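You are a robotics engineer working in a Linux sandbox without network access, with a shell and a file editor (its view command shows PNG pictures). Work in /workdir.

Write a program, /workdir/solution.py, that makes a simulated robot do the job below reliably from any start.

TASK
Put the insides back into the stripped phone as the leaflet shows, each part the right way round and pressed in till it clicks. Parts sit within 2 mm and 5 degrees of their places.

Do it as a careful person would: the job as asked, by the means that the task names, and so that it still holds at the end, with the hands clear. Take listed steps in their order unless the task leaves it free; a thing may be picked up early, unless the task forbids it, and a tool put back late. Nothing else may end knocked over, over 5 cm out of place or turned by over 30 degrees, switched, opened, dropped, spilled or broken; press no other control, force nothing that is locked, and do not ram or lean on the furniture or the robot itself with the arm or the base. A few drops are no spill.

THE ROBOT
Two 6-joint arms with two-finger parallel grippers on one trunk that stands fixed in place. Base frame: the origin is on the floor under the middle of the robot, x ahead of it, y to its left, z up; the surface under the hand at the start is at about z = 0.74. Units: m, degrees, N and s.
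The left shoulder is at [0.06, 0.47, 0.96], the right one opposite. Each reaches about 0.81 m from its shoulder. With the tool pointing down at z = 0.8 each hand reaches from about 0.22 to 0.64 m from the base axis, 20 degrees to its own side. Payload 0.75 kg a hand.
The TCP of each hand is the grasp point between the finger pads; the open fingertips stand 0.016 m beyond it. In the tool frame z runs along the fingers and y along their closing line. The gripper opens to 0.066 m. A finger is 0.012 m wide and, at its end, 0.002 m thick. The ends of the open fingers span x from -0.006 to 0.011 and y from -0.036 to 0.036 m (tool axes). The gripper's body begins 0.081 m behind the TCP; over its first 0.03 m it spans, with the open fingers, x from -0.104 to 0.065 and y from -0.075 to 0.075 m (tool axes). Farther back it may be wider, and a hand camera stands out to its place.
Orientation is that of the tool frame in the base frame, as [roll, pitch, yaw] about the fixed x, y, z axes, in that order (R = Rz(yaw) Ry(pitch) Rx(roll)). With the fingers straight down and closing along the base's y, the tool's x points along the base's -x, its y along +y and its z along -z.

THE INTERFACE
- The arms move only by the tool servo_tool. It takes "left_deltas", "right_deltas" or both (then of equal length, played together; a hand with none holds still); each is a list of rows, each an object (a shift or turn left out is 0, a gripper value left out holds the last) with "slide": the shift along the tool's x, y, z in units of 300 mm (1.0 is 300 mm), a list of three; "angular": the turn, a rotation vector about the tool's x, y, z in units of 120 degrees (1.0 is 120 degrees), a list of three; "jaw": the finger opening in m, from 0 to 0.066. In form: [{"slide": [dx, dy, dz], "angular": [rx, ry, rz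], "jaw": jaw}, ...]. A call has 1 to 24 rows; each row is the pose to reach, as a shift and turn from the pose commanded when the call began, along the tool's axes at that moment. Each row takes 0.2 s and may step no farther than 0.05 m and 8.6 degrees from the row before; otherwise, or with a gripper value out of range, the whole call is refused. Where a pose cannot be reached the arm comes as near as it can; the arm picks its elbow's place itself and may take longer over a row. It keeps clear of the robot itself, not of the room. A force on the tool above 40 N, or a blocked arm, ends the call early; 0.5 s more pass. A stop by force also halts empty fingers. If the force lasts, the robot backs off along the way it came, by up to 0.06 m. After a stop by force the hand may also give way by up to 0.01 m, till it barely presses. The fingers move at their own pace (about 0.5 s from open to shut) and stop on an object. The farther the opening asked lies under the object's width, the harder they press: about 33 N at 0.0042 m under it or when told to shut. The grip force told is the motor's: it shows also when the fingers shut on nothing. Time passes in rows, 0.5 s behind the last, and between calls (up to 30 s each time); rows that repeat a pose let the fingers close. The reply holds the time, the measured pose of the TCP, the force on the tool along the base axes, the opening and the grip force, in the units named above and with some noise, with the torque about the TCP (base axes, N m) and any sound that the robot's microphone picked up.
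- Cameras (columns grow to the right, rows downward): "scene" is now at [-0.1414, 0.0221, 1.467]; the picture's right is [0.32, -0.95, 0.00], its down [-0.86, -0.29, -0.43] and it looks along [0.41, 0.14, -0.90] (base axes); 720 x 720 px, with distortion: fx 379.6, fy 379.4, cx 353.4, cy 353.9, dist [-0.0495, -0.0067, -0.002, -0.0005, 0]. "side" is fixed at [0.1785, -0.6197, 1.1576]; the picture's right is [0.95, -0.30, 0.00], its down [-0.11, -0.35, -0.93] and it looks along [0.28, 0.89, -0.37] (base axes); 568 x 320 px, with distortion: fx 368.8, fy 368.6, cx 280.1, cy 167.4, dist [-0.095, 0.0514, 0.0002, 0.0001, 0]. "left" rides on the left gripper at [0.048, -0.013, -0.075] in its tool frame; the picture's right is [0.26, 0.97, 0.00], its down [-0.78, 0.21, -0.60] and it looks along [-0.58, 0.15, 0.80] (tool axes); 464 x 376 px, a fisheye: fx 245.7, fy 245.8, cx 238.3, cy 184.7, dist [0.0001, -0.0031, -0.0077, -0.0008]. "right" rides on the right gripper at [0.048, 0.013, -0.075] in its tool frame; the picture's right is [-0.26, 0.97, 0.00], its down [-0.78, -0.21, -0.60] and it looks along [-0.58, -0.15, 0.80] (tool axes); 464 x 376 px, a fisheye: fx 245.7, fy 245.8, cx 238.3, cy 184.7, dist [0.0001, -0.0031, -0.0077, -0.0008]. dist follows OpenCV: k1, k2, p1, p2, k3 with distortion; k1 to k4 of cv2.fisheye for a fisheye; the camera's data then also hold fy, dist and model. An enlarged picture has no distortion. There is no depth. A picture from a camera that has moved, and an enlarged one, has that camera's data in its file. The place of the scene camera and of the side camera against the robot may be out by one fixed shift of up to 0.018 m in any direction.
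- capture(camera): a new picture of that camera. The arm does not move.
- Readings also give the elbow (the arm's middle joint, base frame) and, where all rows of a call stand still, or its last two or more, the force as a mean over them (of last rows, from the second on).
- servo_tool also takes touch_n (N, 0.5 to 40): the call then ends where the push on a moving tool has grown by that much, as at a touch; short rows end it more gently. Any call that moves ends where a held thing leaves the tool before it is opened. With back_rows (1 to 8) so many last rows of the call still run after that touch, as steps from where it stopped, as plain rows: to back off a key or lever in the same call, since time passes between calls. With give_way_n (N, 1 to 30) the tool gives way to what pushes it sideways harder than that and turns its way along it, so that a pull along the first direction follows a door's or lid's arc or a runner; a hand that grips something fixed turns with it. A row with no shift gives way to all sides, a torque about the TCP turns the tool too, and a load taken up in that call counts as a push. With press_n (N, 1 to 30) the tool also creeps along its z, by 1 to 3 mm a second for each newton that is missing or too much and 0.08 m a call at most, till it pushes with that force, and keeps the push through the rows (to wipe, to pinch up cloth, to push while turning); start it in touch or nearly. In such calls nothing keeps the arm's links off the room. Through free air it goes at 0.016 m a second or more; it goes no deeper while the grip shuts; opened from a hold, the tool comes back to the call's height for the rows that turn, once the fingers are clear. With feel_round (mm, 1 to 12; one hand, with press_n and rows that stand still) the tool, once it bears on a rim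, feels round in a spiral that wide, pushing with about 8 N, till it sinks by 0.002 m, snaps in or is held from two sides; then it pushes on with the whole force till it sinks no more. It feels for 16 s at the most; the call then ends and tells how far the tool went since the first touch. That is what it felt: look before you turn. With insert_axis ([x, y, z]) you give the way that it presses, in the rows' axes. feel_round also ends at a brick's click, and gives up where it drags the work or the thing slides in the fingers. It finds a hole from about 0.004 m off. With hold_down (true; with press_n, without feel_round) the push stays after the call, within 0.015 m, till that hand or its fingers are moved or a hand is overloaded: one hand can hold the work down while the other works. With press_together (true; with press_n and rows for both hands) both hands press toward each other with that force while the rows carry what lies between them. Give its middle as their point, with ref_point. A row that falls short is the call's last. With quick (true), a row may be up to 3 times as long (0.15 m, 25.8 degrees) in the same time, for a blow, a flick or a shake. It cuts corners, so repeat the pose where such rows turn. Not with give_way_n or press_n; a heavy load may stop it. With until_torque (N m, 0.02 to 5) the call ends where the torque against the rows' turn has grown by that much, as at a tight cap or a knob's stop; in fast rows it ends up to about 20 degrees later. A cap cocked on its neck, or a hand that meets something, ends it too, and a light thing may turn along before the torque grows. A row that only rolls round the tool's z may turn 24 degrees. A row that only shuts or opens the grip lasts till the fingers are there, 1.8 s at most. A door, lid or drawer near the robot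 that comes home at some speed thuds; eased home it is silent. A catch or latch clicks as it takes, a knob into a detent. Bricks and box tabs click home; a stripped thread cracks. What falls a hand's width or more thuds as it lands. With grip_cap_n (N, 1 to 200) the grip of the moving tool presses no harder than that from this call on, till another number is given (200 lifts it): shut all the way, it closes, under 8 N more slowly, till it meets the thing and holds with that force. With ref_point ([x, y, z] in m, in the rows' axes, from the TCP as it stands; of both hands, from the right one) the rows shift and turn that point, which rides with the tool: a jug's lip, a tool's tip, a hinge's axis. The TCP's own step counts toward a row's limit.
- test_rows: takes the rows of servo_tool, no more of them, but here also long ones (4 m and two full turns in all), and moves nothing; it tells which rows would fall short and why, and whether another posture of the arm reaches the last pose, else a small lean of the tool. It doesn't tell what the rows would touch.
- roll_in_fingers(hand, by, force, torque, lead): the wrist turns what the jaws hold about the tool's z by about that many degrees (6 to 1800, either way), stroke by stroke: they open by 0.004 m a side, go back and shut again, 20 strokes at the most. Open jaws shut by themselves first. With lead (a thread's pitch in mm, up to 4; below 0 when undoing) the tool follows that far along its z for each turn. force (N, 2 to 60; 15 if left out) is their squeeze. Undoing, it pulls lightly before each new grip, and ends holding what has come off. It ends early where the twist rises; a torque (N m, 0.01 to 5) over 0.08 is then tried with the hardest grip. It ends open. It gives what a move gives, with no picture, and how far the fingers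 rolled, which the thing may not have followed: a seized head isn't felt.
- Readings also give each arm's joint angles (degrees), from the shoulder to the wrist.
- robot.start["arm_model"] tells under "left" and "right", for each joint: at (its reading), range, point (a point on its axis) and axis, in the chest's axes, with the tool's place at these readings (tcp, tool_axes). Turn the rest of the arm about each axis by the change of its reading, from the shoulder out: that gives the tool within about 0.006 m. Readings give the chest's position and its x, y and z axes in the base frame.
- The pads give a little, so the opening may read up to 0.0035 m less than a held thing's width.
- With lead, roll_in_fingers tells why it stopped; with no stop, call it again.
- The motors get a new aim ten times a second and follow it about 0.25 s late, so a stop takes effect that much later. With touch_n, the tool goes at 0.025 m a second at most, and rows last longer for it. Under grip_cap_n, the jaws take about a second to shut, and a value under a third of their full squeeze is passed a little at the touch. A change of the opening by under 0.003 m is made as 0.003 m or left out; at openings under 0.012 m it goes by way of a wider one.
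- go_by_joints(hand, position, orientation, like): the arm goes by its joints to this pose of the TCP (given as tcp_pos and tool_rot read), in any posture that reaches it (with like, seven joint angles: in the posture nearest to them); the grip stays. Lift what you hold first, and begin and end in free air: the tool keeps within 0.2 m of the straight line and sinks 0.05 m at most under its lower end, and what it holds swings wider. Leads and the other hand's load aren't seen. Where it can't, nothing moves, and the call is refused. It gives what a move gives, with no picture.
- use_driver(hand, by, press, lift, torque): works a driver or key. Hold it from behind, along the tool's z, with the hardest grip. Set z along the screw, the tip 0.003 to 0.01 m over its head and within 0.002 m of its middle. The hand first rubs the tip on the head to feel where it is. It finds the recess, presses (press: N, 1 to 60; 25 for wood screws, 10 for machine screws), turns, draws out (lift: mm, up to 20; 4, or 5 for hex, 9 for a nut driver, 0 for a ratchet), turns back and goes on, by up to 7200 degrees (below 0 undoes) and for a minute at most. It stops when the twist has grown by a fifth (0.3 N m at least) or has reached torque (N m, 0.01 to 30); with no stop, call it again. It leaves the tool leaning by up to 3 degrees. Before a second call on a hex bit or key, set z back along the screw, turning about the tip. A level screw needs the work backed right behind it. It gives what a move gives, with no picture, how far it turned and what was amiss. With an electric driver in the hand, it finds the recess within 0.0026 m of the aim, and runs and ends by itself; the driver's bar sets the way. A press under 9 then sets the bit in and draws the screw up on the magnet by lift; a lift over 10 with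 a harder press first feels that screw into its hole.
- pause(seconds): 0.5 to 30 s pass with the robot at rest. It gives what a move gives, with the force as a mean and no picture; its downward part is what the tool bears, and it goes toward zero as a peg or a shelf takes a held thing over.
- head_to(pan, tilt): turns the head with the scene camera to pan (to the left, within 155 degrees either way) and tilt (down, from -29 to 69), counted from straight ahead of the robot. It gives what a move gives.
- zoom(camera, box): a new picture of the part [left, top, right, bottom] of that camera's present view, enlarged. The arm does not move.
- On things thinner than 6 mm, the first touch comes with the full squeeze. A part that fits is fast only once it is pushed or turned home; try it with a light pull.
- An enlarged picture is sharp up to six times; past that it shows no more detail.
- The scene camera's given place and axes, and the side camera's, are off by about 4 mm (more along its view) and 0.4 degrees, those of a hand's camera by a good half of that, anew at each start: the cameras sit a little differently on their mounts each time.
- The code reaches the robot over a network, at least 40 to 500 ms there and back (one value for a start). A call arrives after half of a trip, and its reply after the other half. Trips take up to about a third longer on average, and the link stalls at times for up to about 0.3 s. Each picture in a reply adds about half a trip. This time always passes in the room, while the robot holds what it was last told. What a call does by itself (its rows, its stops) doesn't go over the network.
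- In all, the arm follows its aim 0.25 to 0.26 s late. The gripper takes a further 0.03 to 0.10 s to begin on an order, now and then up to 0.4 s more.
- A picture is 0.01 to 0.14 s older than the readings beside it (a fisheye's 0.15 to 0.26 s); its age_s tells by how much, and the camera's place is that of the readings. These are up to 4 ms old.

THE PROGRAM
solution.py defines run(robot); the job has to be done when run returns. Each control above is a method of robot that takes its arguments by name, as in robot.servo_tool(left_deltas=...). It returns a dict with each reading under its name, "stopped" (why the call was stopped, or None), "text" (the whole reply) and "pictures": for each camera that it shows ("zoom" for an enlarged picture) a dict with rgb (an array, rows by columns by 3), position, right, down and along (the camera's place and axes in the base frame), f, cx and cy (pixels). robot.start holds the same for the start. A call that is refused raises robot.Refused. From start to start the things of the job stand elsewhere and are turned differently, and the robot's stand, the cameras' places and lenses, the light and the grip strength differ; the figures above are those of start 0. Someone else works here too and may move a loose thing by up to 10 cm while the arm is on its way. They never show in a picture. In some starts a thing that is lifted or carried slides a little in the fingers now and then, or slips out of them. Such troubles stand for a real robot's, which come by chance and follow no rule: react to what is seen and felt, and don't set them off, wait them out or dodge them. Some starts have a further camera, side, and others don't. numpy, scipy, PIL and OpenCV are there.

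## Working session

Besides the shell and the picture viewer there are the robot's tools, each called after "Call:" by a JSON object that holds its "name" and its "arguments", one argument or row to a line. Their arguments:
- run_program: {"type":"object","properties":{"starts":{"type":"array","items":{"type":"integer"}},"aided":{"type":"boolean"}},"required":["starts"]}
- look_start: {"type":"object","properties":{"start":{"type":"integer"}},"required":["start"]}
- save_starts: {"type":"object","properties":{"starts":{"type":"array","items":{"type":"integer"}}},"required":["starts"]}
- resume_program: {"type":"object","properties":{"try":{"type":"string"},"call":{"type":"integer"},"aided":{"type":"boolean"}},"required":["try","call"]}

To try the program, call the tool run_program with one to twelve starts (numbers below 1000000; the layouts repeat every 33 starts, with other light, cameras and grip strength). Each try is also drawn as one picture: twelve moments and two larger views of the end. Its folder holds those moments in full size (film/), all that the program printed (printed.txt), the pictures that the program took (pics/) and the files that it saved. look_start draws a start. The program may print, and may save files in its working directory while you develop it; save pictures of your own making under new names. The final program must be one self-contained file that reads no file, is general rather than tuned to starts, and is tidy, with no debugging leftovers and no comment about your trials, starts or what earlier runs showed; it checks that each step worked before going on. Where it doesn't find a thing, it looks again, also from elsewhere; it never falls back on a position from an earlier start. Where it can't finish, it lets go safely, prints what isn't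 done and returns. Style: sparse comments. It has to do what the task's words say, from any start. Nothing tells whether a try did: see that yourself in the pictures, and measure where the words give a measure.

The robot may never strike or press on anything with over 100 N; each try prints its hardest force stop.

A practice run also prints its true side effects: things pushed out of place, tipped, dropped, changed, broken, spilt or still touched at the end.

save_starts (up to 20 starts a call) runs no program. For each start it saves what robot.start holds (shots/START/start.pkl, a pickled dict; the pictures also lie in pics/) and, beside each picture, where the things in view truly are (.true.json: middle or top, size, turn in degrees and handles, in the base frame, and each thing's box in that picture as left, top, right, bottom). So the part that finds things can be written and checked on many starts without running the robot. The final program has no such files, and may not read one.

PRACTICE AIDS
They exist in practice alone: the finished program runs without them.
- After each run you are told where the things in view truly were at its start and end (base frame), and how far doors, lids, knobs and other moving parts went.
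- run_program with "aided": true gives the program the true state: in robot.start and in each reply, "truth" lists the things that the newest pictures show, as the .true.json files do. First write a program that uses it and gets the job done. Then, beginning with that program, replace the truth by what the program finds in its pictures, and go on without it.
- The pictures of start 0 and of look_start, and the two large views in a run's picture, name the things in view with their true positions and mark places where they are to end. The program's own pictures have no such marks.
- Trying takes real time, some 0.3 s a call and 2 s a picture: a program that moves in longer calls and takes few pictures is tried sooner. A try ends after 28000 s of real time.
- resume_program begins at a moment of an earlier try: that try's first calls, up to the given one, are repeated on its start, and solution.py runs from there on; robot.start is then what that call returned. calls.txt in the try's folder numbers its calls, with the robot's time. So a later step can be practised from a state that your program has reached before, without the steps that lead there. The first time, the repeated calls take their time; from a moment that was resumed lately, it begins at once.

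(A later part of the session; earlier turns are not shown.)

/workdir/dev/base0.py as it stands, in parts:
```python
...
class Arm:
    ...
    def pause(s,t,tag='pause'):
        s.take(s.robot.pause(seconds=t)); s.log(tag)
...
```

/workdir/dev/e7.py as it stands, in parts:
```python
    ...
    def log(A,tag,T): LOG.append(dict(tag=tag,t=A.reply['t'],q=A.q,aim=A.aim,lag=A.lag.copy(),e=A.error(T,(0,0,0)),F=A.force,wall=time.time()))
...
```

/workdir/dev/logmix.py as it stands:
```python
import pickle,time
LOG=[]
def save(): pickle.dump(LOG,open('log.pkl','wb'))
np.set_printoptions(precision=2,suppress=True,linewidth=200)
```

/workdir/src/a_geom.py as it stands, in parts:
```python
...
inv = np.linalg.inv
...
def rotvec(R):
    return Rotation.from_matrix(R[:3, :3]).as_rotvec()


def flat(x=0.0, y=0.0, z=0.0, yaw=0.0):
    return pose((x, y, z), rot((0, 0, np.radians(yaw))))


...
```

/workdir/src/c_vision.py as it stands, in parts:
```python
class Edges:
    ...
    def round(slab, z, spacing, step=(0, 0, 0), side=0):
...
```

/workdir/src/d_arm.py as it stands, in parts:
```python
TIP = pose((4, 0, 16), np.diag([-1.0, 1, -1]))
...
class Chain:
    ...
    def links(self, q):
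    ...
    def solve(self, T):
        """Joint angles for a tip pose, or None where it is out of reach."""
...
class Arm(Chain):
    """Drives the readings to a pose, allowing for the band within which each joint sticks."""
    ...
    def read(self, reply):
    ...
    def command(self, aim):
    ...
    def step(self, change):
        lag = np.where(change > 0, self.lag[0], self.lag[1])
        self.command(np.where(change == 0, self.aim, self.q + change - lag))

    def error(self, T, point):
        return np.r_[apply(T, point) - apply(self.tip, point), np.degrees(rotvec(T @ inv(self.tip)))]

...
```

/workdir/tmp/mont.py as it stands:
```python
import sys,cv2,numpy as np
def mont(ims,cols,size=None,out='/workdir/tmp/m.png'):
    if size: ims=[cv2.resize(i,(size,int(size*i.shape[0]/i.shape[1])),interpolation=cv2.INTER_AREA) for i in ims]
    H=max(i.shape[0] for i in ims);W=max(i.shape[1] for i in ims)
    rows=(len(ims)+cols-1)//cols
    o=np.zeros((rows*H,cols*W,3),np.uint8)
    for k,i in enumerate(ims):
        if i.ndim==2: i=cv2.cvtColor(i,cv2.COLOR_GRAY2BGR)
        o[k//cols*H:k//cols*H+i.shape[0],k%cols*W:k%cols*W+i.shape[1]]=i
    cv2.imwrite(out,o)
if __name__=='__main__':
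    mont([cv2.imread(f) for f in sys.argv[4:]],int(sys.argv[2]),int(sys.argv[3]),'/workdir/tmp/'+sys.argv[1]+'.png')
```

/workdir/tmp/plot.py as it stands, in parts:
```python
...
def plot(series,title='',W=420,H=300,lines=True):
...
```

```bash
cd /workdir && cat > tmp/a7.py <<'E'
import pickle,numpy as np,sys
np.set_printoptions(precision=2,suppress=True,linewidth=200,sign=' ',floatmode='fixed')
L=pickle.load(open(sys.argv[1]+'/log.pkl','rb'))
print((L[-1]['wall']-L[0]['wall']))
a,b=int(sys.argv[2]),int(sys.argv[3])
for p,l in zip(L[a:b],L[a+1:b+1]): print(l['tag'][:2].ljust(2),l['e'],'dc',np.degrees(l['aim']-p['aim']),'dq',np.degrees(l['q']-p['q']))
n=0;o=[]
for l in L:
    if l['tag']=='n':n+=1
    if l['tag']=='pause':o.append(n);n=0
print(o);print(np.degrees(L[b]['lag']),np.degrees(L[-1]['lag']))
E
python3 tmp/a7.py runs/012_start0 0 45
```

```text
133.16575074195862
pa [ 1.25  0.54  2.47  0.22 -0.31 -0.49] dc [ 0.00  0.00  0.00  0.00  0.00  0.00] dq [-0.04  0.11  0.17  0.08 -0.18 -0.05]
pa [ 1.25  0.54  2.47  0.22 -0.31 -0.49] dc [ 0.00  0.00  0.00  0.00  0.00  0.00] dq [ 0.00  0.00  0.00  0.00  0.00  0.00]
ne [ 1.31  0.48  2.79  0.22 -0.31 -0.46] dc [ 0.00  0.00  0.00  0.00  0.00  0.00] dq [ 0.00  0.00  0.00  0.00  0.00  0.00]
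n  [ 0.85  0.09  1.36 -0.08 -0.48  0.16] dc [ 0.00  0.00 -1.18 -0.50  1.28 -0.67] dq [ 0.04  0.00 -0.37 -0.28  0.63 -0.38]
n  [-0.38 -0.03 -0.54 -0.35 -0.58  0.06] dc [ 0.00  0.00 -0.34 -0.15  0.46  0.70] dq [ 0.03  0.02 -0.52 -0.28  0.70  0.31]
n  [-0.36 -0.13 -0.57 -0.37 -0.60  0.07] dc [ 0.02  0.08  0.00  0.00  0.03  0.09] dq [-0.00  0.00 -0.01 -0.02  0.03  0.01]
n  [-0.12 -0.16 -0.15 -0.38 -0.61  0.08] dc [ 0.04  0.08  0.00  0.00  0.02  0.11] dq [ 0.01  0.02  0.07 -0.00 -0.08  0.00]
n  [-0.12 -0.16 -0.15 -0.38 -0.61  0.08] dc [ 0.03  0.00  0.04  0.00 -0.07  0.10] dq [ 0.00  0.00  0.00  0.00  0.00  0.00]
n  [ 0.09  0.44  0.17 -0.58 -0.67  0.18] dc [ 0.03  0.00  0.04  0.00 -0.07  0.10] dq [ 0.18  0.12 -0.12 -0.21  0.14  0.21]
n  [ 0.22  0.45  0.59 -0.56 -0.65 -0.07] dc [ 0.00  0.00 -0.04 -0.16  0.10  0.28] dq [ 0.00  0.02  0.07  0.01 -0.12  0.25]
n  [ 0.22  0.45  0.59 -0.56 -0.65 -0.07] dc [ 0.00  0.00 -0.14 -0.17  0.27  0.04] dq [ 0.00  0.00  0.00  0.00  0.00  0.00]
n  [-0.27 -0.66  0.52 -1.01 -0.46 -0.17] dc [ 0.00  0.00 -0.14 -0.17  0.27  0.04] dq [ 0.09 -0.00 -0.01 -0.64  0.02  0.60]
n  [ 0.77  0.59  0.22 -0.49 -1.15  0.03] dc [-0.51  0.00 -0.13  1.14  0.23 -1.21] dq [-0.18  0.13 -0.30  0.97  0.59 -1.00]
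n  [ 0.27  0.02 -0.32 -0.27 -1.22 -0.09] dc [-0.13  0.00 -0.05  0.03 -0.18 -0.12] dq [-0.23 -0.04 -0.06  0.30  0.09 -0.31]
n  [-2.08  0.21  1.54  0.09 -0.28  0.08] dc [ 0.00 -0.61  1.20 -0.03 -1.73 -0.07] dq [-0.09 -0.00  0.44 -0.03 -1.45 -0.23]
pa [-2.09  0.21  1.65  0.10 -0.25  0.08] dc [ 0.00  0.00  0.00  0.00  0.00  0.00] dq [ 0.00 -0.00  0.03  0.00 -0.06 -0.00]
ne [-3.76  1.37  5.24  0.10 -0.25  0.99] dc [ 0.00  0.00  0.00  0.00  0.00  0.00] dq [ 0.00  0.00  0.00  0.00  0.00  0.00]
n  [ 2.55 -1.32  7.98 -0.01 -0.87  0.23] dc [ 0.00 -1.38  1.12  0.03  0.00  0.97] dq [-0.10 -0.29  1.23  0.18 -0.33  0.54]
n  [ 0.40 -1.21  0.60 -0.21  0.14 -0.16] dc [ 0.26 -1.19  0.00 -0.42  0.14  0.73] dq [ 0.21 -1.12  0.04 -0.76  0.22  1.11]
n  [ 1.05  0.23 -0.56  0.39  0.16 -0.34] dc [ 0.01 -0.09  0.00  0.33 -0.16 -0.43] dq [-0.07 -0.28  0.20  0.73 -0.16 -0.38]
n  [-0.92  0.06 -0.17  0.08  0.82  0.24] dc [ 0.08  0.00  0.13 -0.40 -0.49  0.07] dq [ 0.17  0.03  0.03 -0.72 -0.55  0.07]
n  [-0.50 -0.14  0.02  0.25  0.68 -0.22] dc [-0.09  0.03  0.00  0.32  0.21 -0.07] dq [-0.12 -0.01  0.07  0.28 -0.00  0.14]
n  [ 0.00 -0.09  0.06  0.29  0.56 -0.31] dc [ 0.03 -0.04  0.00  0.04  0.11 -0.21] dq [-0.01 -0.01  0.03  0.11  0.08  0.01]
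n  [ 0.21  0.30  0.06  0.39  0.52  0.09] dc [ 0.04 -0.02  0.00 -0.07  0.00 -0.22] dq [ 0.01 -0.00  0.00  0.15  0.00 -0.50]
n  [ 0.21  0.29  0.06  0.39  0.52  0.19] dc [ 0.00 -0.01  0.00 -0.13 -0.26  0.18] dq [-0.00  0.00 -0.00  0.00  0.00 -0.10]
n  [ 0.21  0.29  0.06  0.39  0.52  0.19] dc [ 0.00 -0.01  0.00 -0.13 -0.01  0.28] dq [ 0.00  0.00  0.00  0.00  0.00  0.00]
n  [-0.01 -0.09 -0.11  0.29  0.55 -0.17] dc [-0.13 -0.01  0.00  0.00 -0.01  0.14] dq [-0.01 -0.01 -0.03 -0.13  0.04  0.44]
pa [-0.01 -0.11 -0.11  0.28  0.55 -0.16] dc [ 0.00  0.00  0.00  0.00  0.00  0.00] dq [ 0.01  0.00 -0.00 -0.02  0.01  0.01]
ne [-0.28 -0.62 -0.36  0.28  0.55 -0.15] dc [ 0.00  0.00  0.00  0.00  0.00  0.00] dq [ 0.00  0.00  0.00  0.00  0.00  0.00]
n  [-0.84 -0.52 -0.23  0.27  0.74 -0.30] dc [ 0.25  0.12  0.00 -0.08 -0.02  0.03] dq [ 0.02 -0.00  0.04 -0.11 -0.21  0.25]
n  [-0.08 -0.87 -0.24  0.18  0.54  0.00] dc [ 0.12  0.04  0.00  0.00  0.28 -0.21] dq [-0.00 -0.00  0.00 -0.00  0.22 -0.30]
n  [ 0.13  0.19 -0.32  0.15  0.58  0.17] dc [ 0.12  0.04  0.00  0.00 -0.16  0.13] dq [ 0.18  0.01 -0.04 -0.07  0.01  0.06]
n  [ 2.15 -0.10 -0.09  0.02  0.11  0.16] dc [ 0.00  0.37 -0.55 -0.08  0.94  0.22] dq [ 0.04  0.01  0.05  0.08  0.42 -0.00]
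n  [ 0.56  0.57 -2.18 -0.20  0.36  0.17] dc [ 0.00  0.36 -0.60 -0.26  0.35  0.33] dq [ 0.16 -0.09 -0.37 -0.39  0.33  0.41]
n  [-0.87  0.99 -3.18 -0.15  0.50  0.26] dc [-0.36  0.44 -0.21  0.43  0.00 -0.61] dq [-0.02  0.00 -0.26 -0.00  0.10 -0.11]
n  [-1.28  0.19 -3.21  0.23  0.28 -0.26] dc [-0.27  0.48 -0.01  0.44  0.00 -0.29] dq [-0.37  0.04 -0.07  0.57  0.09 -0.23]
n  [-1.05  1.05 -1.31  0.31 -0.14 -0.11] dc [ 0.00  0.47 -0.00  0.12  0.00 -0.34] dq [-0.00  0.45 -0.29  0.31  0.20 -0.35]
n  [-1.24 -0.56  0.20  0.08 -0.27  0.15] dc [ 0.00  0.00  0.33 -0.29 -0.41  0.00] dq [-0.13  0.24 -0.03 -0.23 -0.00 -0.24]
n  [-0.40 -0.93  0.27 -0.12 -0.44 -0.38] dc [ 0.34  0.00 -0.40 -0.22  0.73  0.83] dq [ 0.05  0.00  0.02 -0.14  0.21  0.67]
n  [ 0.18 -0.08 -0.55 -0.39 -0.45  0.02] dc [ 0.18  0.00 -0.07 -0.08  0.13 -0.30] dq [ 0.29 -0.07 -0.09 -0.33  0.27  0.10]
n  [ 0.08  0.02 -0.66 -0.38 -0.45  0.02] dc [ 0.00  0.12 -0.07  0.00  0.00  0.42] dq [ 0.00  0.00 -0.03  0.01  0.02 -0.00]
pa [-0.02  0.02 -0.67 -0.38 -0.43  0.02] dc [ 0.00  0.00  0.00  0.00  0.00  0.00] dq [-0.00  0.00 -0.01 -0.01 -0.01  0.00]
ne [-5.11 -1.21 -8.07 -0.39 -0.43 -1.67] dc [ 0.00  0.00  0.00  0.00  0.00  0.00] dq [ 0.00  0.00  0.00  0.00  0.00  0.00]
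n  [-2.68  0.28 -1.66  0.01  0.45  0.05] dc [ 0.37  0.10  2.29  0.23 -2.87 -1.87] dq [ 0.34  0.05  1.53  0.02 -2.55 -1.38]
n  [-0.78  0.87  0.84  0.29  0.21  0.33] dc [ 0.02  0.06  0.33  0.22  0.00 -0.08] dq [-0.00  0.17  0.35  0.48 -0.41 -0.61]
[0, 0, 12, 10, 12, 12, 12, 12, 12, 12, 0, 0, 12, 12, 12, 12, 12, 12, 12, 12, 0, 0, 12, 12, 12, 12, 12, 12, 12, 12]
[[-0.19  0.28 -0.15 -0.02 -0.13 -0.17]
 [ 0.04  0.33  0.60 -0.02 -0.13 -0.17]] [[-0.06  0.73  0.25  0.10  0.12 -0.02]
 [-0.02  2.73  0.37  0.15  0.23  0.10]]
```

```bash
cd /workdir && cat > dev/e8.py <<'E'
def run(robot):
    L,R=Arm(robot,'left'),Arm(robot,'right')
    c=flat(420,320,800)
    def log(tag,A=L,T=c): LOG.append(dict(tag=tag,t=A.reply['t'],q=A.q,aim=A.aim,lag=A.lag.copy(),e=A.error(T,(0,0,0)),F=A.force,M=A.reply['left_moment'],wall=time.time(),text=A.reply['text']))
    L.step(L.solve(c)-L.q);log('far')
    L.read(robot.pause(seconds=1));log('pause')
    for k in range(3): L.command(L.aim);log('same')
    for j in range(6):
        st=np.radians([.04,.15,.06,.06,.06,.06][j])
        for s in [1]*14+[-1]*24: L.command(L.aim+s*st*np.eye(6)[j]);log(f'j{j}')
    for s in [1]*30+[-1]*30: L.command(L.aim+s*np.radians([.04,-.04,.04,.04,.04,.04]));log('all')
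    save()
E
cat src/a_geom.py src/d_arm.py dev/logmix.py dev/e8.py > solution.py; cat tmp/plot.py
```

```text
import cv2,numpy as np
COL=[(255,0,0),(0,140,0),(0,0,255),(200,0,200),(0,160,200),(160,160,0),(0,0,0)]
def plot(series,title='',W=420,H=300,lines=True):
    im=np.full((H,W,3),255,np.uint8)
    X=np.concatenate([s[0] for s in series]);Y=np.concatenate([s[1] for s in series])
    x0,x1,y0,y1=X.min(),X.max()+1e-9,Y.min(),Y.max()+1e-9
    f=lambda x,y:(int(45+(x-x0)/(x1-x0)*(W-55)),int(H-20-(y-y0)/(y1-y0)*(H-40)))
    if y0<0<y1: cv2.line(im,f(x0,0),f(x1,0),(200,200,200))
    for k,(x,y) in enumerate(series):
        P=[f(a,b) for a,b in zip(x,y)]
        if lines: cv2.polylines(im,[np.array(P)],False,COL[k%7],1,cv2.LINE_AA)
        for p in P: cv2.circle(im,p,2,COL[k%7],-1)
    for t,p in ((title,(60,12)),(f'{y1:.2f}',(0,25)),(f'{y0:.2f}',(0,H-20)),(f'{x0:.2f}',(40,H-4)),(f'{x1:.2f}',(W-50,H-4))): cv2.putText(im,t,p,0,0.4,(0,0,0))
    return im
```

Call:
{"name": "run_program", "arguments": {
  "starts": [0],
  "aided": true
}}

```text
start 0: the program ran to its end; ended at 224 s after 293 calls; force stops 0; side effects: none; picture: runs/013_start0/film.png
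truly, at the start (base frame, m): main board middle [0.423, 0.318, 0.755], turned -85.0 degrees; charging board middle [0.404, -0.053, 0.755], turned -86.0 degrees; earpiece middle [0.415, 0.403, 0.755], turned -85.0 degrees; front camera middle [0.418, 0.368, 0.756], turned -85.0 degrees; main camera middle [0.344, 0.302, 0.757], turned -85.0 degrees; wide camera middle [0.336, 0.391, 0.756], turned -85.0 degrees; zoom camera middle [0.34, 0.346, 0.756], turned 5.0 degrees; loudspeaker middle [0.324, -0.061, 0.755], turned -86.0 degrees; vibration motor middle [0.327, -0.106, 0.755], turned 4.0 degrees; phone battery middle [0.409, -0.127, 0.755], turned -86.0 degrees; board shield middle [0.502, 0.325, 0.754], turned -85.0 degrees; speaker cover middle [0.33, -0.15, 0.754], turned -86.0 degrees; charging coil middle [0.496, 0.395, 0.754], turned -85.0 degrees; stripped phone frame middle [0.44, 0.13, 0.764], turned -86.0 degrees; short parts rest middle [0.372, -0.103, 0.747], turned -86.0 degrees; long parts rest middle [0.419, 0.354, 0.747], turned -85.0 degrees
truly, at the end (base frame, m): main board middle [0.423, 0.318, 0.755], turned -85.0 degrees; charging board middle [0.404, -0.053, 0.755], turned -86.0 degrees; earpiece middle [0.415, 0.403, 0.755], turned -85.0 degrees; front camera middle [0.418, 0.368, 0.756], turned -85.0 degrees; main camera middle [0.344, 0.302, 0.757], turned -85.0 degrees; wide camera middle [0.336, 0.391, 0.756], turned -85.0 degrees; zoom camera middle [0.34, 0.346, 0.756], turned 5.0 degrees; loudspeaker middle [0.324, -0.061, 0.755], turned -86.0 degrees; vibration motor middle [0.327, -0.106, 0.755], turned 4.0 degrees; phone battery middle [0.409, -0.127, 0.755], turned -86.0 degrees; board shield middle [0.502, 0.325,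 0.754], turned -85.0 degrees; speaker cover middle [0.33, -0.15, 0.754], turned -86.0 degrees; charging coil middle [0.496, 0.395, 0.754], turned -85.0 degrees; long parts rest middle [0.419, 0.354, 0.747], turned -85.0 degrees; stripped phone frame middle [0.44, 0.13, 0.764], turned -86.0 degrees; short parts rest middle [0.372, -0.103, 0.747], turned -86.0 degrees
```

```bash
cd /workdir/tmp && cat > a8.py <<'E'
import pickle,numpy as np,sys
from plot import plot
from mont import mont
L=pickle.load(open(sys.argv[1]+'/log.pkl','rb'))
q=np.degrees([l['q'] for l in L]);c=np.degrees([l['aim'] for l in L]);k=np.arange(len(L))
ims=[plot([(k,q[:,j]-c[0,j]),(k,c[:,j]-c[0,j])],f'j{j}',W=750,H=280) for j in range(6)]
mont(ims,2)
print(np.unique(np.diff([l['t'] for l in L]).round(1),return_counts=True))
E
python3 a8.py ../runs/013_start0
```

```text
(array([0.7, 0.8, 0.9, 1. , 1.6]), array([121, 168,   1,   1,   1]))
```

View /workdir/tmp/m.png

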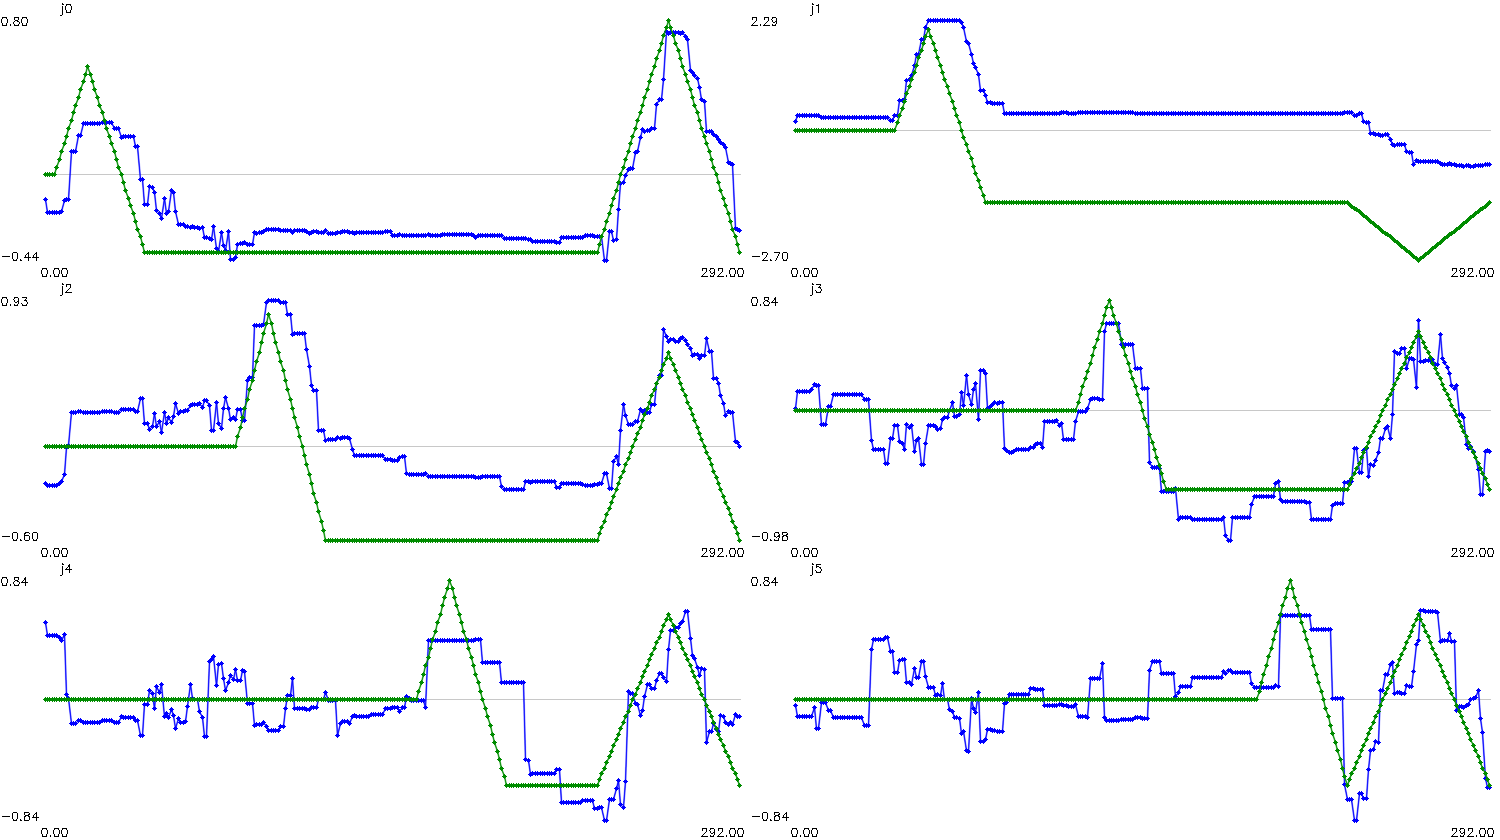

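```bash
cd /workdir/tmp && cat > a9.py <<'E'
import pickle,numpy as np,sys
from plot import plot
from mont import mont
np.set_printoptions(precision=2,suppress=True,linewidth=200,sign=' ',floatmode='fixed')
L=[l for l in pickle.load(open('../runs/011_start0/log.pkl','rb')) if l['h']=='left'][5:]
q=np.degrees([l['qr'] for l in L]);k=np.arange(len(L))
print([(t,[l['tag'] for l in L].index(t)) for t in dict.fromkeys(l['tag'] for l in L)])
ims=[plot([(k,q[:,j])],f'j{j}',W=750,H=250) for j in range(6)]
mont(ims,2)
L=pickle.load(open('../runs/013_start0/log.pkl','rb'))
for p,l in zip(L[3:],L[4:42]): print(l['tag'],np.degrees(l['aim']-L[0]['aim'])[0].round(2),np.degrees(l['q']-p['q']),l['F'],l['M'])
E
python3 a9.py
```

```text
[('s0.01', 0), ('s0.04', 9), ('s0.08', 19), ('s0.15', 29), ('s0.3', 39), ('s1', 49), ('s3', 59), ('gj', 69), ('gjramp', 89), ('slowramp', 129)]
same 0.0 [ 0.00  0.00  0.00  0.00  0.00  0.00] [ 1.80  0.40  2.10] [0.07, 0.09, 0.01]
j0 0.04 [ 0.00  0.00  0.00  0.00  0.00  0.00] [ 1.40 -0.80  1.90] [0.06, 0.12, -0.03]
j0 0.08 [-0.00 -0.00  0.01  0.00 -0.01 -0.00] [ 1.10  0.30  1.20] [0.06, 0.13, 0.03]
j0 0.12 [ 0.01  0.00  0.02  0.02 -0.02 -0.00] [ 1.10 -0.10  2.40] [0.06, 0.09, 0.0]
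j0 0.16 [ 0.05 -0.01  0.04  0.03  0.04  0.06] [ 1.40 -0.20  1.60] [0.05, 0.08, -0.06]
j0 0.2 [ 0.01  0.00  0.18 -0.01 -0.42 -0.15] [ 1.90  0.90  2.10] [0.07, 0.13, 0.0]
j0 0.24 [ 0.00  0.00  0.01  0.00 -0.03 -0.00] [ 0.90  0.00  0.80] [0.05, 0.08, 0.0]
j0 0.28 [ 0.25 -0.03  0.21 -0.30 -0.18  0.18] [ 0.80 -0.30  1.30] [0.06, 0.09, 0.0]
j0 0.32 [ 0.00  0.00  0.00  0.00  0.00  0.00] [ 1.20 -0.80  2.10] [0.07, 0.08, -0.03]
j0 0.36 [ 0.00  0.00  0.00  0.00  0.00  0.00] [ 1.60 -0.20  1.20] [0.05, 0.11, -0.06]
j0 0.4 [ 0.08 -0.00  0.01  0.14  0.02 -0.05] [-0.20  0.30  0.50] [0.08, 0.06, 0.01]
j0 0.44 [ 0.00  0.00  0.00  0.00  0.00  0.00] [-0.40 -0.20  1.10] [0.05, 0.01, 0.0]
j0 0.48 [ 0.06  0.00 -0.01  0.09 -0.01 -0.05] [ 0.90  0.10  0.80] [0.03, 0.03, -0.02]
j0 0.52 [ 0.00  0.00  0.00  0.00  0.00  0.00] [ 0.60  0.10  0.90] [0.0, 0.04, -0.01]
j0 0.56 [ 0.00  0.00  0.00  0.00  0.00  0.00] [ 0.90 -0.30  0.40] [0.01, 0.05, -0.05]
j0 0.52 [ 0.00  0.00  0.00  0.00  0.00  0.00] [ 0.40 -0.50  1.40] [0.04, 0.03, -0.04]
j0 0.48 [ 0.00  0.00  0.00  0.00  0.00  0.00] [ 0.00 -0.50  1.00] [0.07, 0.05, -0.06]
j0 0.44 [ 0.00  0.00  0.00  0.00  0.00  0.00] [-0.10  0.00  1.30] [0.0, 0.06, -0.02]
j0 0.4 [ 0.00  0.00  0.00  0.00  0.00  0.00] [-0.60  0.30  0.80] [0.02, 0.07, -0.03]
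j0 0.36 [ 0.00  0.00  0.00  0.00  0.00  0.00] [ 0.80 -0.40  1.40] [0.04, 0.01, 0.02]
j0 0.32 [ 0.00 -0.00  0.01  0.01  0.01 -0.00] [ 2.00 -0.40  1.70] [0.08, 0.06, 0.03]
j0 0.28 [ 0.00  0.00  0.00  0.00  0.00  0.00] [ 0.50 -0.50  1.20] [0.06, 0.07, -0.03]
j0 0.24 [ 0.00  0.00  0.00  0.00  0.00  0.00] [ 1.00 -0.40  0.40] [0.02, 0.08, 0.0]
j0 0.2 [ 0.00  0.00  0.00  0.00  0.00  0.00] [-0.10 -0.30  0.60] [0.03, 0.01, 0.01]
j0 0.16 [ 0.00  0.00  0.00  0.00  0.00  0.00] [-0.40 -1.00  0.90] [0.03, 0.03, -0.02]
j0 0.12 [-0.03  0.00 -0.00 -0.04 -0.01 -0.05] [ 1.20 -0.90  0.60] [0.02, 0.06, -0.03]
j0 0.08 [ 0.00  0.00  0.00  0.00  0.00  0.00] [ 0.50 -0.70  1.70] [0.04, 0.06, -0.05]
j0 0.04 [ 0.00  0.00  0.00  0.00  0.00  0.00] [ 1.40  0.30  0.90] [0.02, 0.1, 0.0]
j0 0.0 [-0.05 -0.01  0.02 -0.31  0.04  0.53] [-0.10 -0.40 -0.50] [-0.02, -0.08, 0.01]
j0 -0.04 [ 0.01  0.00 -0.00 -0.07 -0.01  0.08] [-1.20  0.00  0.50] [-0.1, -0.06, 0.04]
j0 -0.08 [ 0.00  0.00  0.00  0.00  0.00  0.00] [-2.20  0.60  0.40] [-0.03, -0.08, 0.0]
j0 -0.12 [ 0.00  0.00  0.00  0.00  0.00  0.00] [-0.70 -0.20  0.50] [-0.01, -0.09, 0.02]
j0 -0.16 [ 0.00  0.00  0.00  0.00  0.00  0.00] [-1.50  0.10  0.80] [-0.03, 0.0, 0.01]
j0 -0.2 [ 0.00  0.00  0.00  0.00  0.00  0.00] [-0.10 -0.80  0.50] [-0.03, -0.05, -0.03]
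j0 -0.24 [-0.05  0.00 -0.01 -0.11 -0.02  0.01] [-1.30 -0.40 -0.40] [-0.09, -0.1, 0.03]
j0 -0.28 [ 0.00  0.00  0.00  0.00  0.00  0.00] [-1.40  1.50  1.00] [-0.05, -0.09, 0.04]
j0 -0.32 [-0.17 -0.06  0.08  0.19 -0.10 -0.10] [-1.90  0.00  1.40] [-0.06, -0.07, 0.0]
j0 -0.36 [ 0.00  0.00  0.00  0.00  0.00  0.00] [-1.20  0.50  0.20] [-0.08, -0.06, 0.01]
```

View /workdir/tmp/m.png

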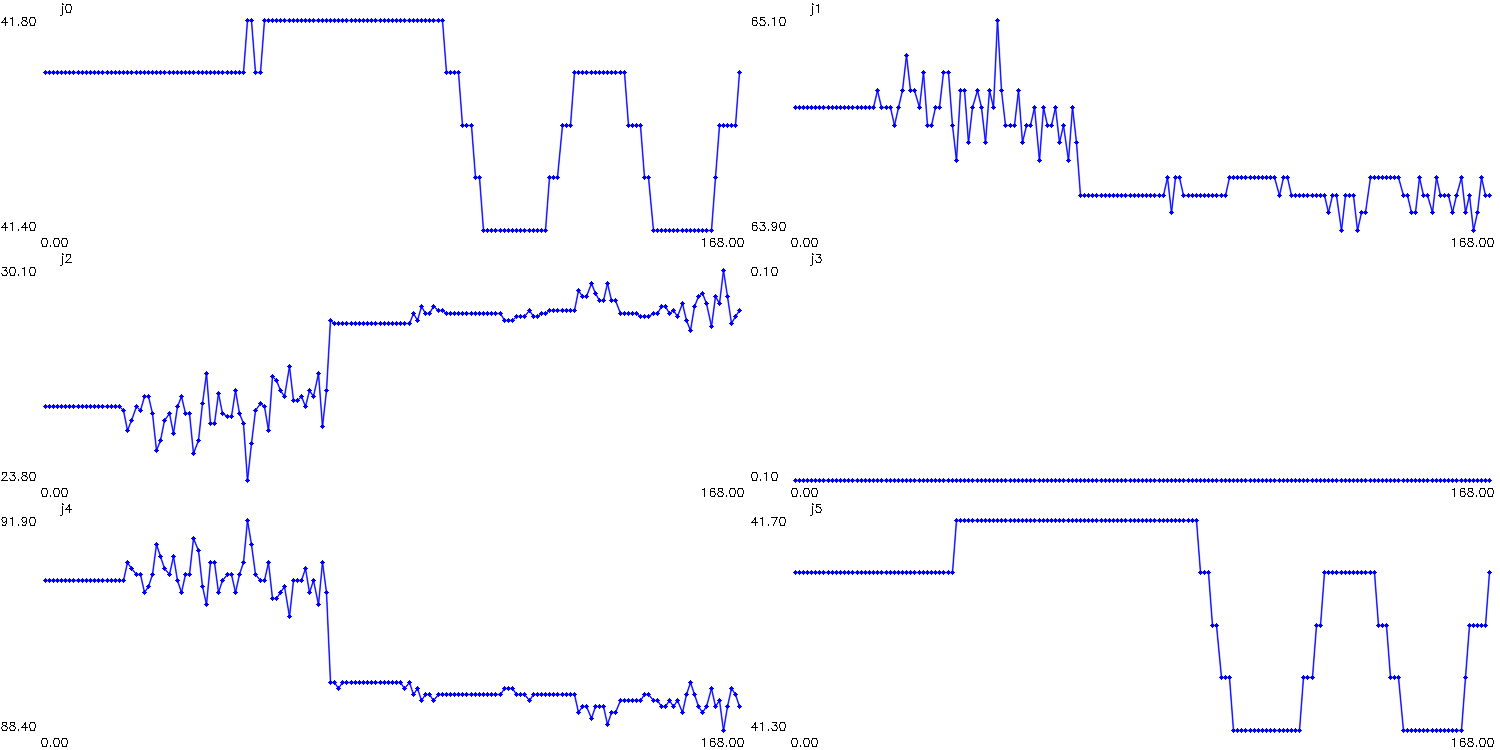

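```bash
cd /workdir/tmp && cat ../dev/e5.py; cat > a9.py <<'E'
import pickle,numpy as np,sys
from plot import plot
from mont import mont
L=[l for l in pickle.load(open('../runs/010_start0/log.pkl','rb')) if l['h']=='left'][3:]
q=np.degrees([l['q'] for l in L]);c=np.degrees([l['qc'] for l in L]);k=np.arange(len(L))
print([(t,[l['tag'] for l in L].index(t)) for t in dict.fromkeys(l['tag'] for l in L)])
ims=[plot([(k,q[:,j]),(k,c[:,j])],f'j{j}',W=750,H=250) for j in range(6)]
mont(ims,2)
E
python3 a9.py
```

```text
def run(robot):
    T={t['name']:t for t in robot.start['truth']}
    L,R=Arm(robot,'left'),Arm(robot,'right')
    L.log('start');R.log('start')
    R.go(T_(DOWN,[330,-350,1000]))
    c=np.array(T['stripped phone frame']['centre'])*1000+[20,0,70]
    P=lambda *d,yaw=0:T_(Rz(yaw)@DOWN,c+d)
    L.go(P(0,0,0));L.go(P(0,0,10));c=c+[0,0,10];L.pause(1)
    for k in range(25): L.play([P(0.02*(k%2),0,0)],tag='tiny')
    for k in range(25): L.play([P(0.3*(k%2),0,0)],tag='small')
    for k in range(25): L.play([P(0,0,2*(k%2))],tag='z2')
    for k in range(25): L.play([P(0,0,0,yaw=k%2)],tag='roll')
    for k in range(15): L.play([P(0,0,0,yaw=j%2) for j in range(12)],tag='rolls')
    for name,kw in (('plain',{}),('touch',{'touch_n':30}),('give',{'give_way_n':30}),('quick',{'quick':True})):
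        for k in list(range(1,21))+list(range(19,-1,-1)):
            L.play([P(k*.25,k*.25,0)],tag=name,**kw)
            if name=='plain':
                L.shot([140,10,330,150],'pic')
    for k in list(range(1,9))+list(range(7,-9,-1)):
        L.play([P(k*1,-k*1,k*2.5)],tag='rad');L.pause(.5,'x');L.shot([140,10,330,150],'pic')
    save()
[('pause', 0), ('tiny', 1), ('small', 26), ('z2', 51), ('roll', 76), ('rolls', 101), ('plain', 116), ('pic', 117), ('touch', 196), ('give', 236), ('quick', 276), ('rad', 316), ('x', 317)]
```

View /workdir/tmp/m.png

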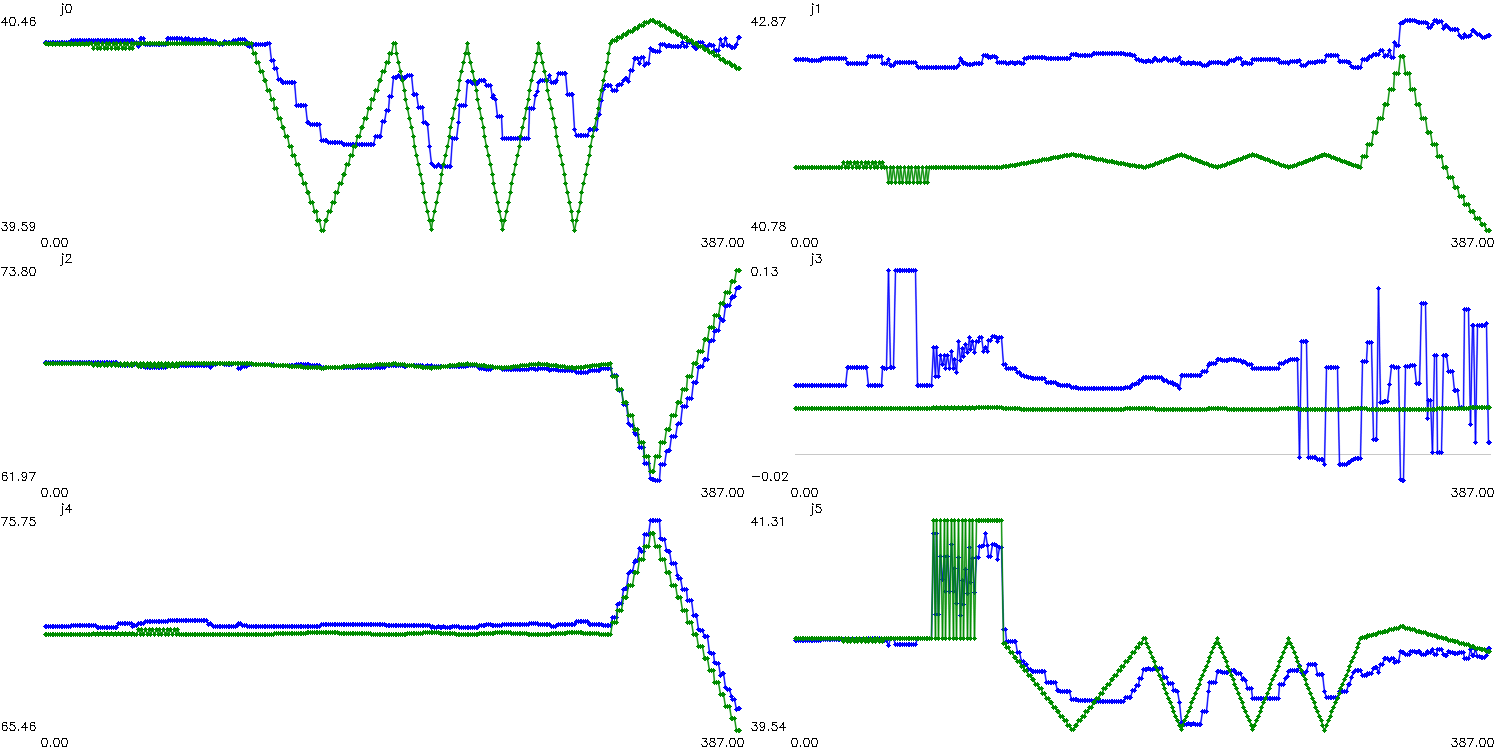

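```bash
cd /workdir && cat > dev/e8.py <<'E'
def run(robot):
    L,R=Arm(robot,'left'),Arm(robot,'right')
    c=flat(420,320,800)
    def log(tag,A=L,T=c): LOG.append(dict(tag=tag,t=A.reply['t'],q=A.q,aim=A.aim,lag=A.lag.copy(),e=A.error(T,(0,0,0)),F=A.force,M=A.reply['left_moment'],wall=time.time(),text=A.reply['text']))
    L.step(L.solve(c)-L.q);log('far')
    L.read(robot.pause(seconds=1));log('pause')
    def cmd(aim,mode):
        T=L.links(aim)[0]@inv(TIP)
        if mode=='servo':
            D=inv(L.links(L.aim)[0]@inv(TIP))@T
            L.read(robot.servo_tool(left_deltas=[dict(slide=list(D[:3,3]/300),angular=list(np.degrees(rotvec(D))/120))]))
        else:
            L.read(robot.go_by_joints(hand='left',position=(T[:3,3]/1000).tolist(),orientation=Rotation.from_matrix(T[:3,:3]).as_euler('xyz',degrees=True).tolist(),**({'like':list(L.angles)} if mode=='read' else {})))
        L.aim=aim
    cmd(L.aim-np.radians([0,.9,0,0,0,0]),'none');log('x')
    for mode,wig in (('none',0),('none',.5),('read',.5),('servo',0)):
        for k,s in enumerate([1]*25+[-1]*25): cmd(L.aim+s*np.radians([.04,0,.04,.04,.04,.04])+np.radians([0,wig*(-1)**k,0,0,0,0]),mode);log(mode)
    save()
E
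cat src/a_geom.py src/d_arm.py dev/logmix.py dev/e8.py > solution.py
```

```text
(no output)
```

Call:
{"name": "run_program", "arguments": {
  "starts": [0],
  "aided": true
}}

```text
start 0: the program ran to its end; ended at 157 s after 203 calls; force stops 0; side effects: none; picture: runs/014_start0/film.png
truly, at the start (base frame, m): main board middle [0.423, 0.318, 0.755], turned -85.0 degrees; charging board middle [0.404, -0.053, 0.755], turned -86.0 degrees; earpiece middle [0.415, 0.403, 0.755], turned -85.0 degrees; front camera middle [0.418, 0.368, 0.756], turned -85.0 degrees; main camera middle [0.344, 0.302, 0.757], turned -85.0 degrees; wide camera middle [0.336, 0.391, 0.756], turned -85.0 degrees; zoom camera middle [0.34, 0.346, 0.756], turned 5.0 degrees; loudspeaker middle [0.324, -0.061, 0.755], turned -86.0 degrees; vibration motor middle [0.327, -0.106, 0.755], turned 4.0 degrees; phone battery middle [0.409, -0.127, 0.755], turned -86.0 degrees; board shield middle [0.502, 0.325, 0.754], turned -85.0 degrees; speaker cover middle [0.33, -0.15, 0.754], turned -86.0 degrees; charging coil middle [0.496, 0.395, 0.754], turned -85.0 degrees; stripped phone frame middle [0.44, 0.13, 0.764], turned -86.0 degrees; short parts rest middle [0.372, -0.103, 0.747], turned -86.0 degrees; long parts rest middle [0.419, 0.354, 0.747], turned -85.0 degrees
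truly, at the end (base frame, m): main board middle [0.423, 0.318, 0.755], turned -85.0 degrees; charging board middle [0.404, -0.053, 0.755], turned -86.0 degrees; earpiece middle [0.415, 0.403, 0.755], turned -85.0 degrees; front camera middle [0.418, 0.368, 0.756], turned -85.0 degrees; main camera middle [0.344, 0.302, 0.757], turned -85.0 degrees; wide camera middle [0.336, 0.391, 0.756], turned -85.0 degrees; zoom camera middle [0.34, 0.346, 0.756], turned 5.0 degrees; loudspeaker middle [0.324, -0.061, 0.755], turned -86.0 degrees; vibration motor middle [0.327, -0.106, 0.755], turned 4.0 degrees; phone battery middle [0.409, -0.127, 0.755], turned -86.0 degrees; board shield middle [0.502, 0.325, 0.754], turned -85.0 degrees; speaker cover middle [0.33, -0.15, 0.754], turned -86.0 degrees; charging coil middle [0.496, 0.395, 0.754], turned -85.0 degrees; long parts rest middle [0.419, 0.354, 0.747], turned -85.0 degrees; stripped phone frame middle [0.44, 0.13, 0.764], turned -86.0 degrees; short parts rest middle [0.372, -0.103, 0.747], turned -86.0 degrees
```

```bash
cd /workdir/tmp && python3 a8.py ../runs/014_start0
```

```text
(array([0.7, 0.8, 1. , 1.6]), array([ 69, 131,   1,   1]))
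```

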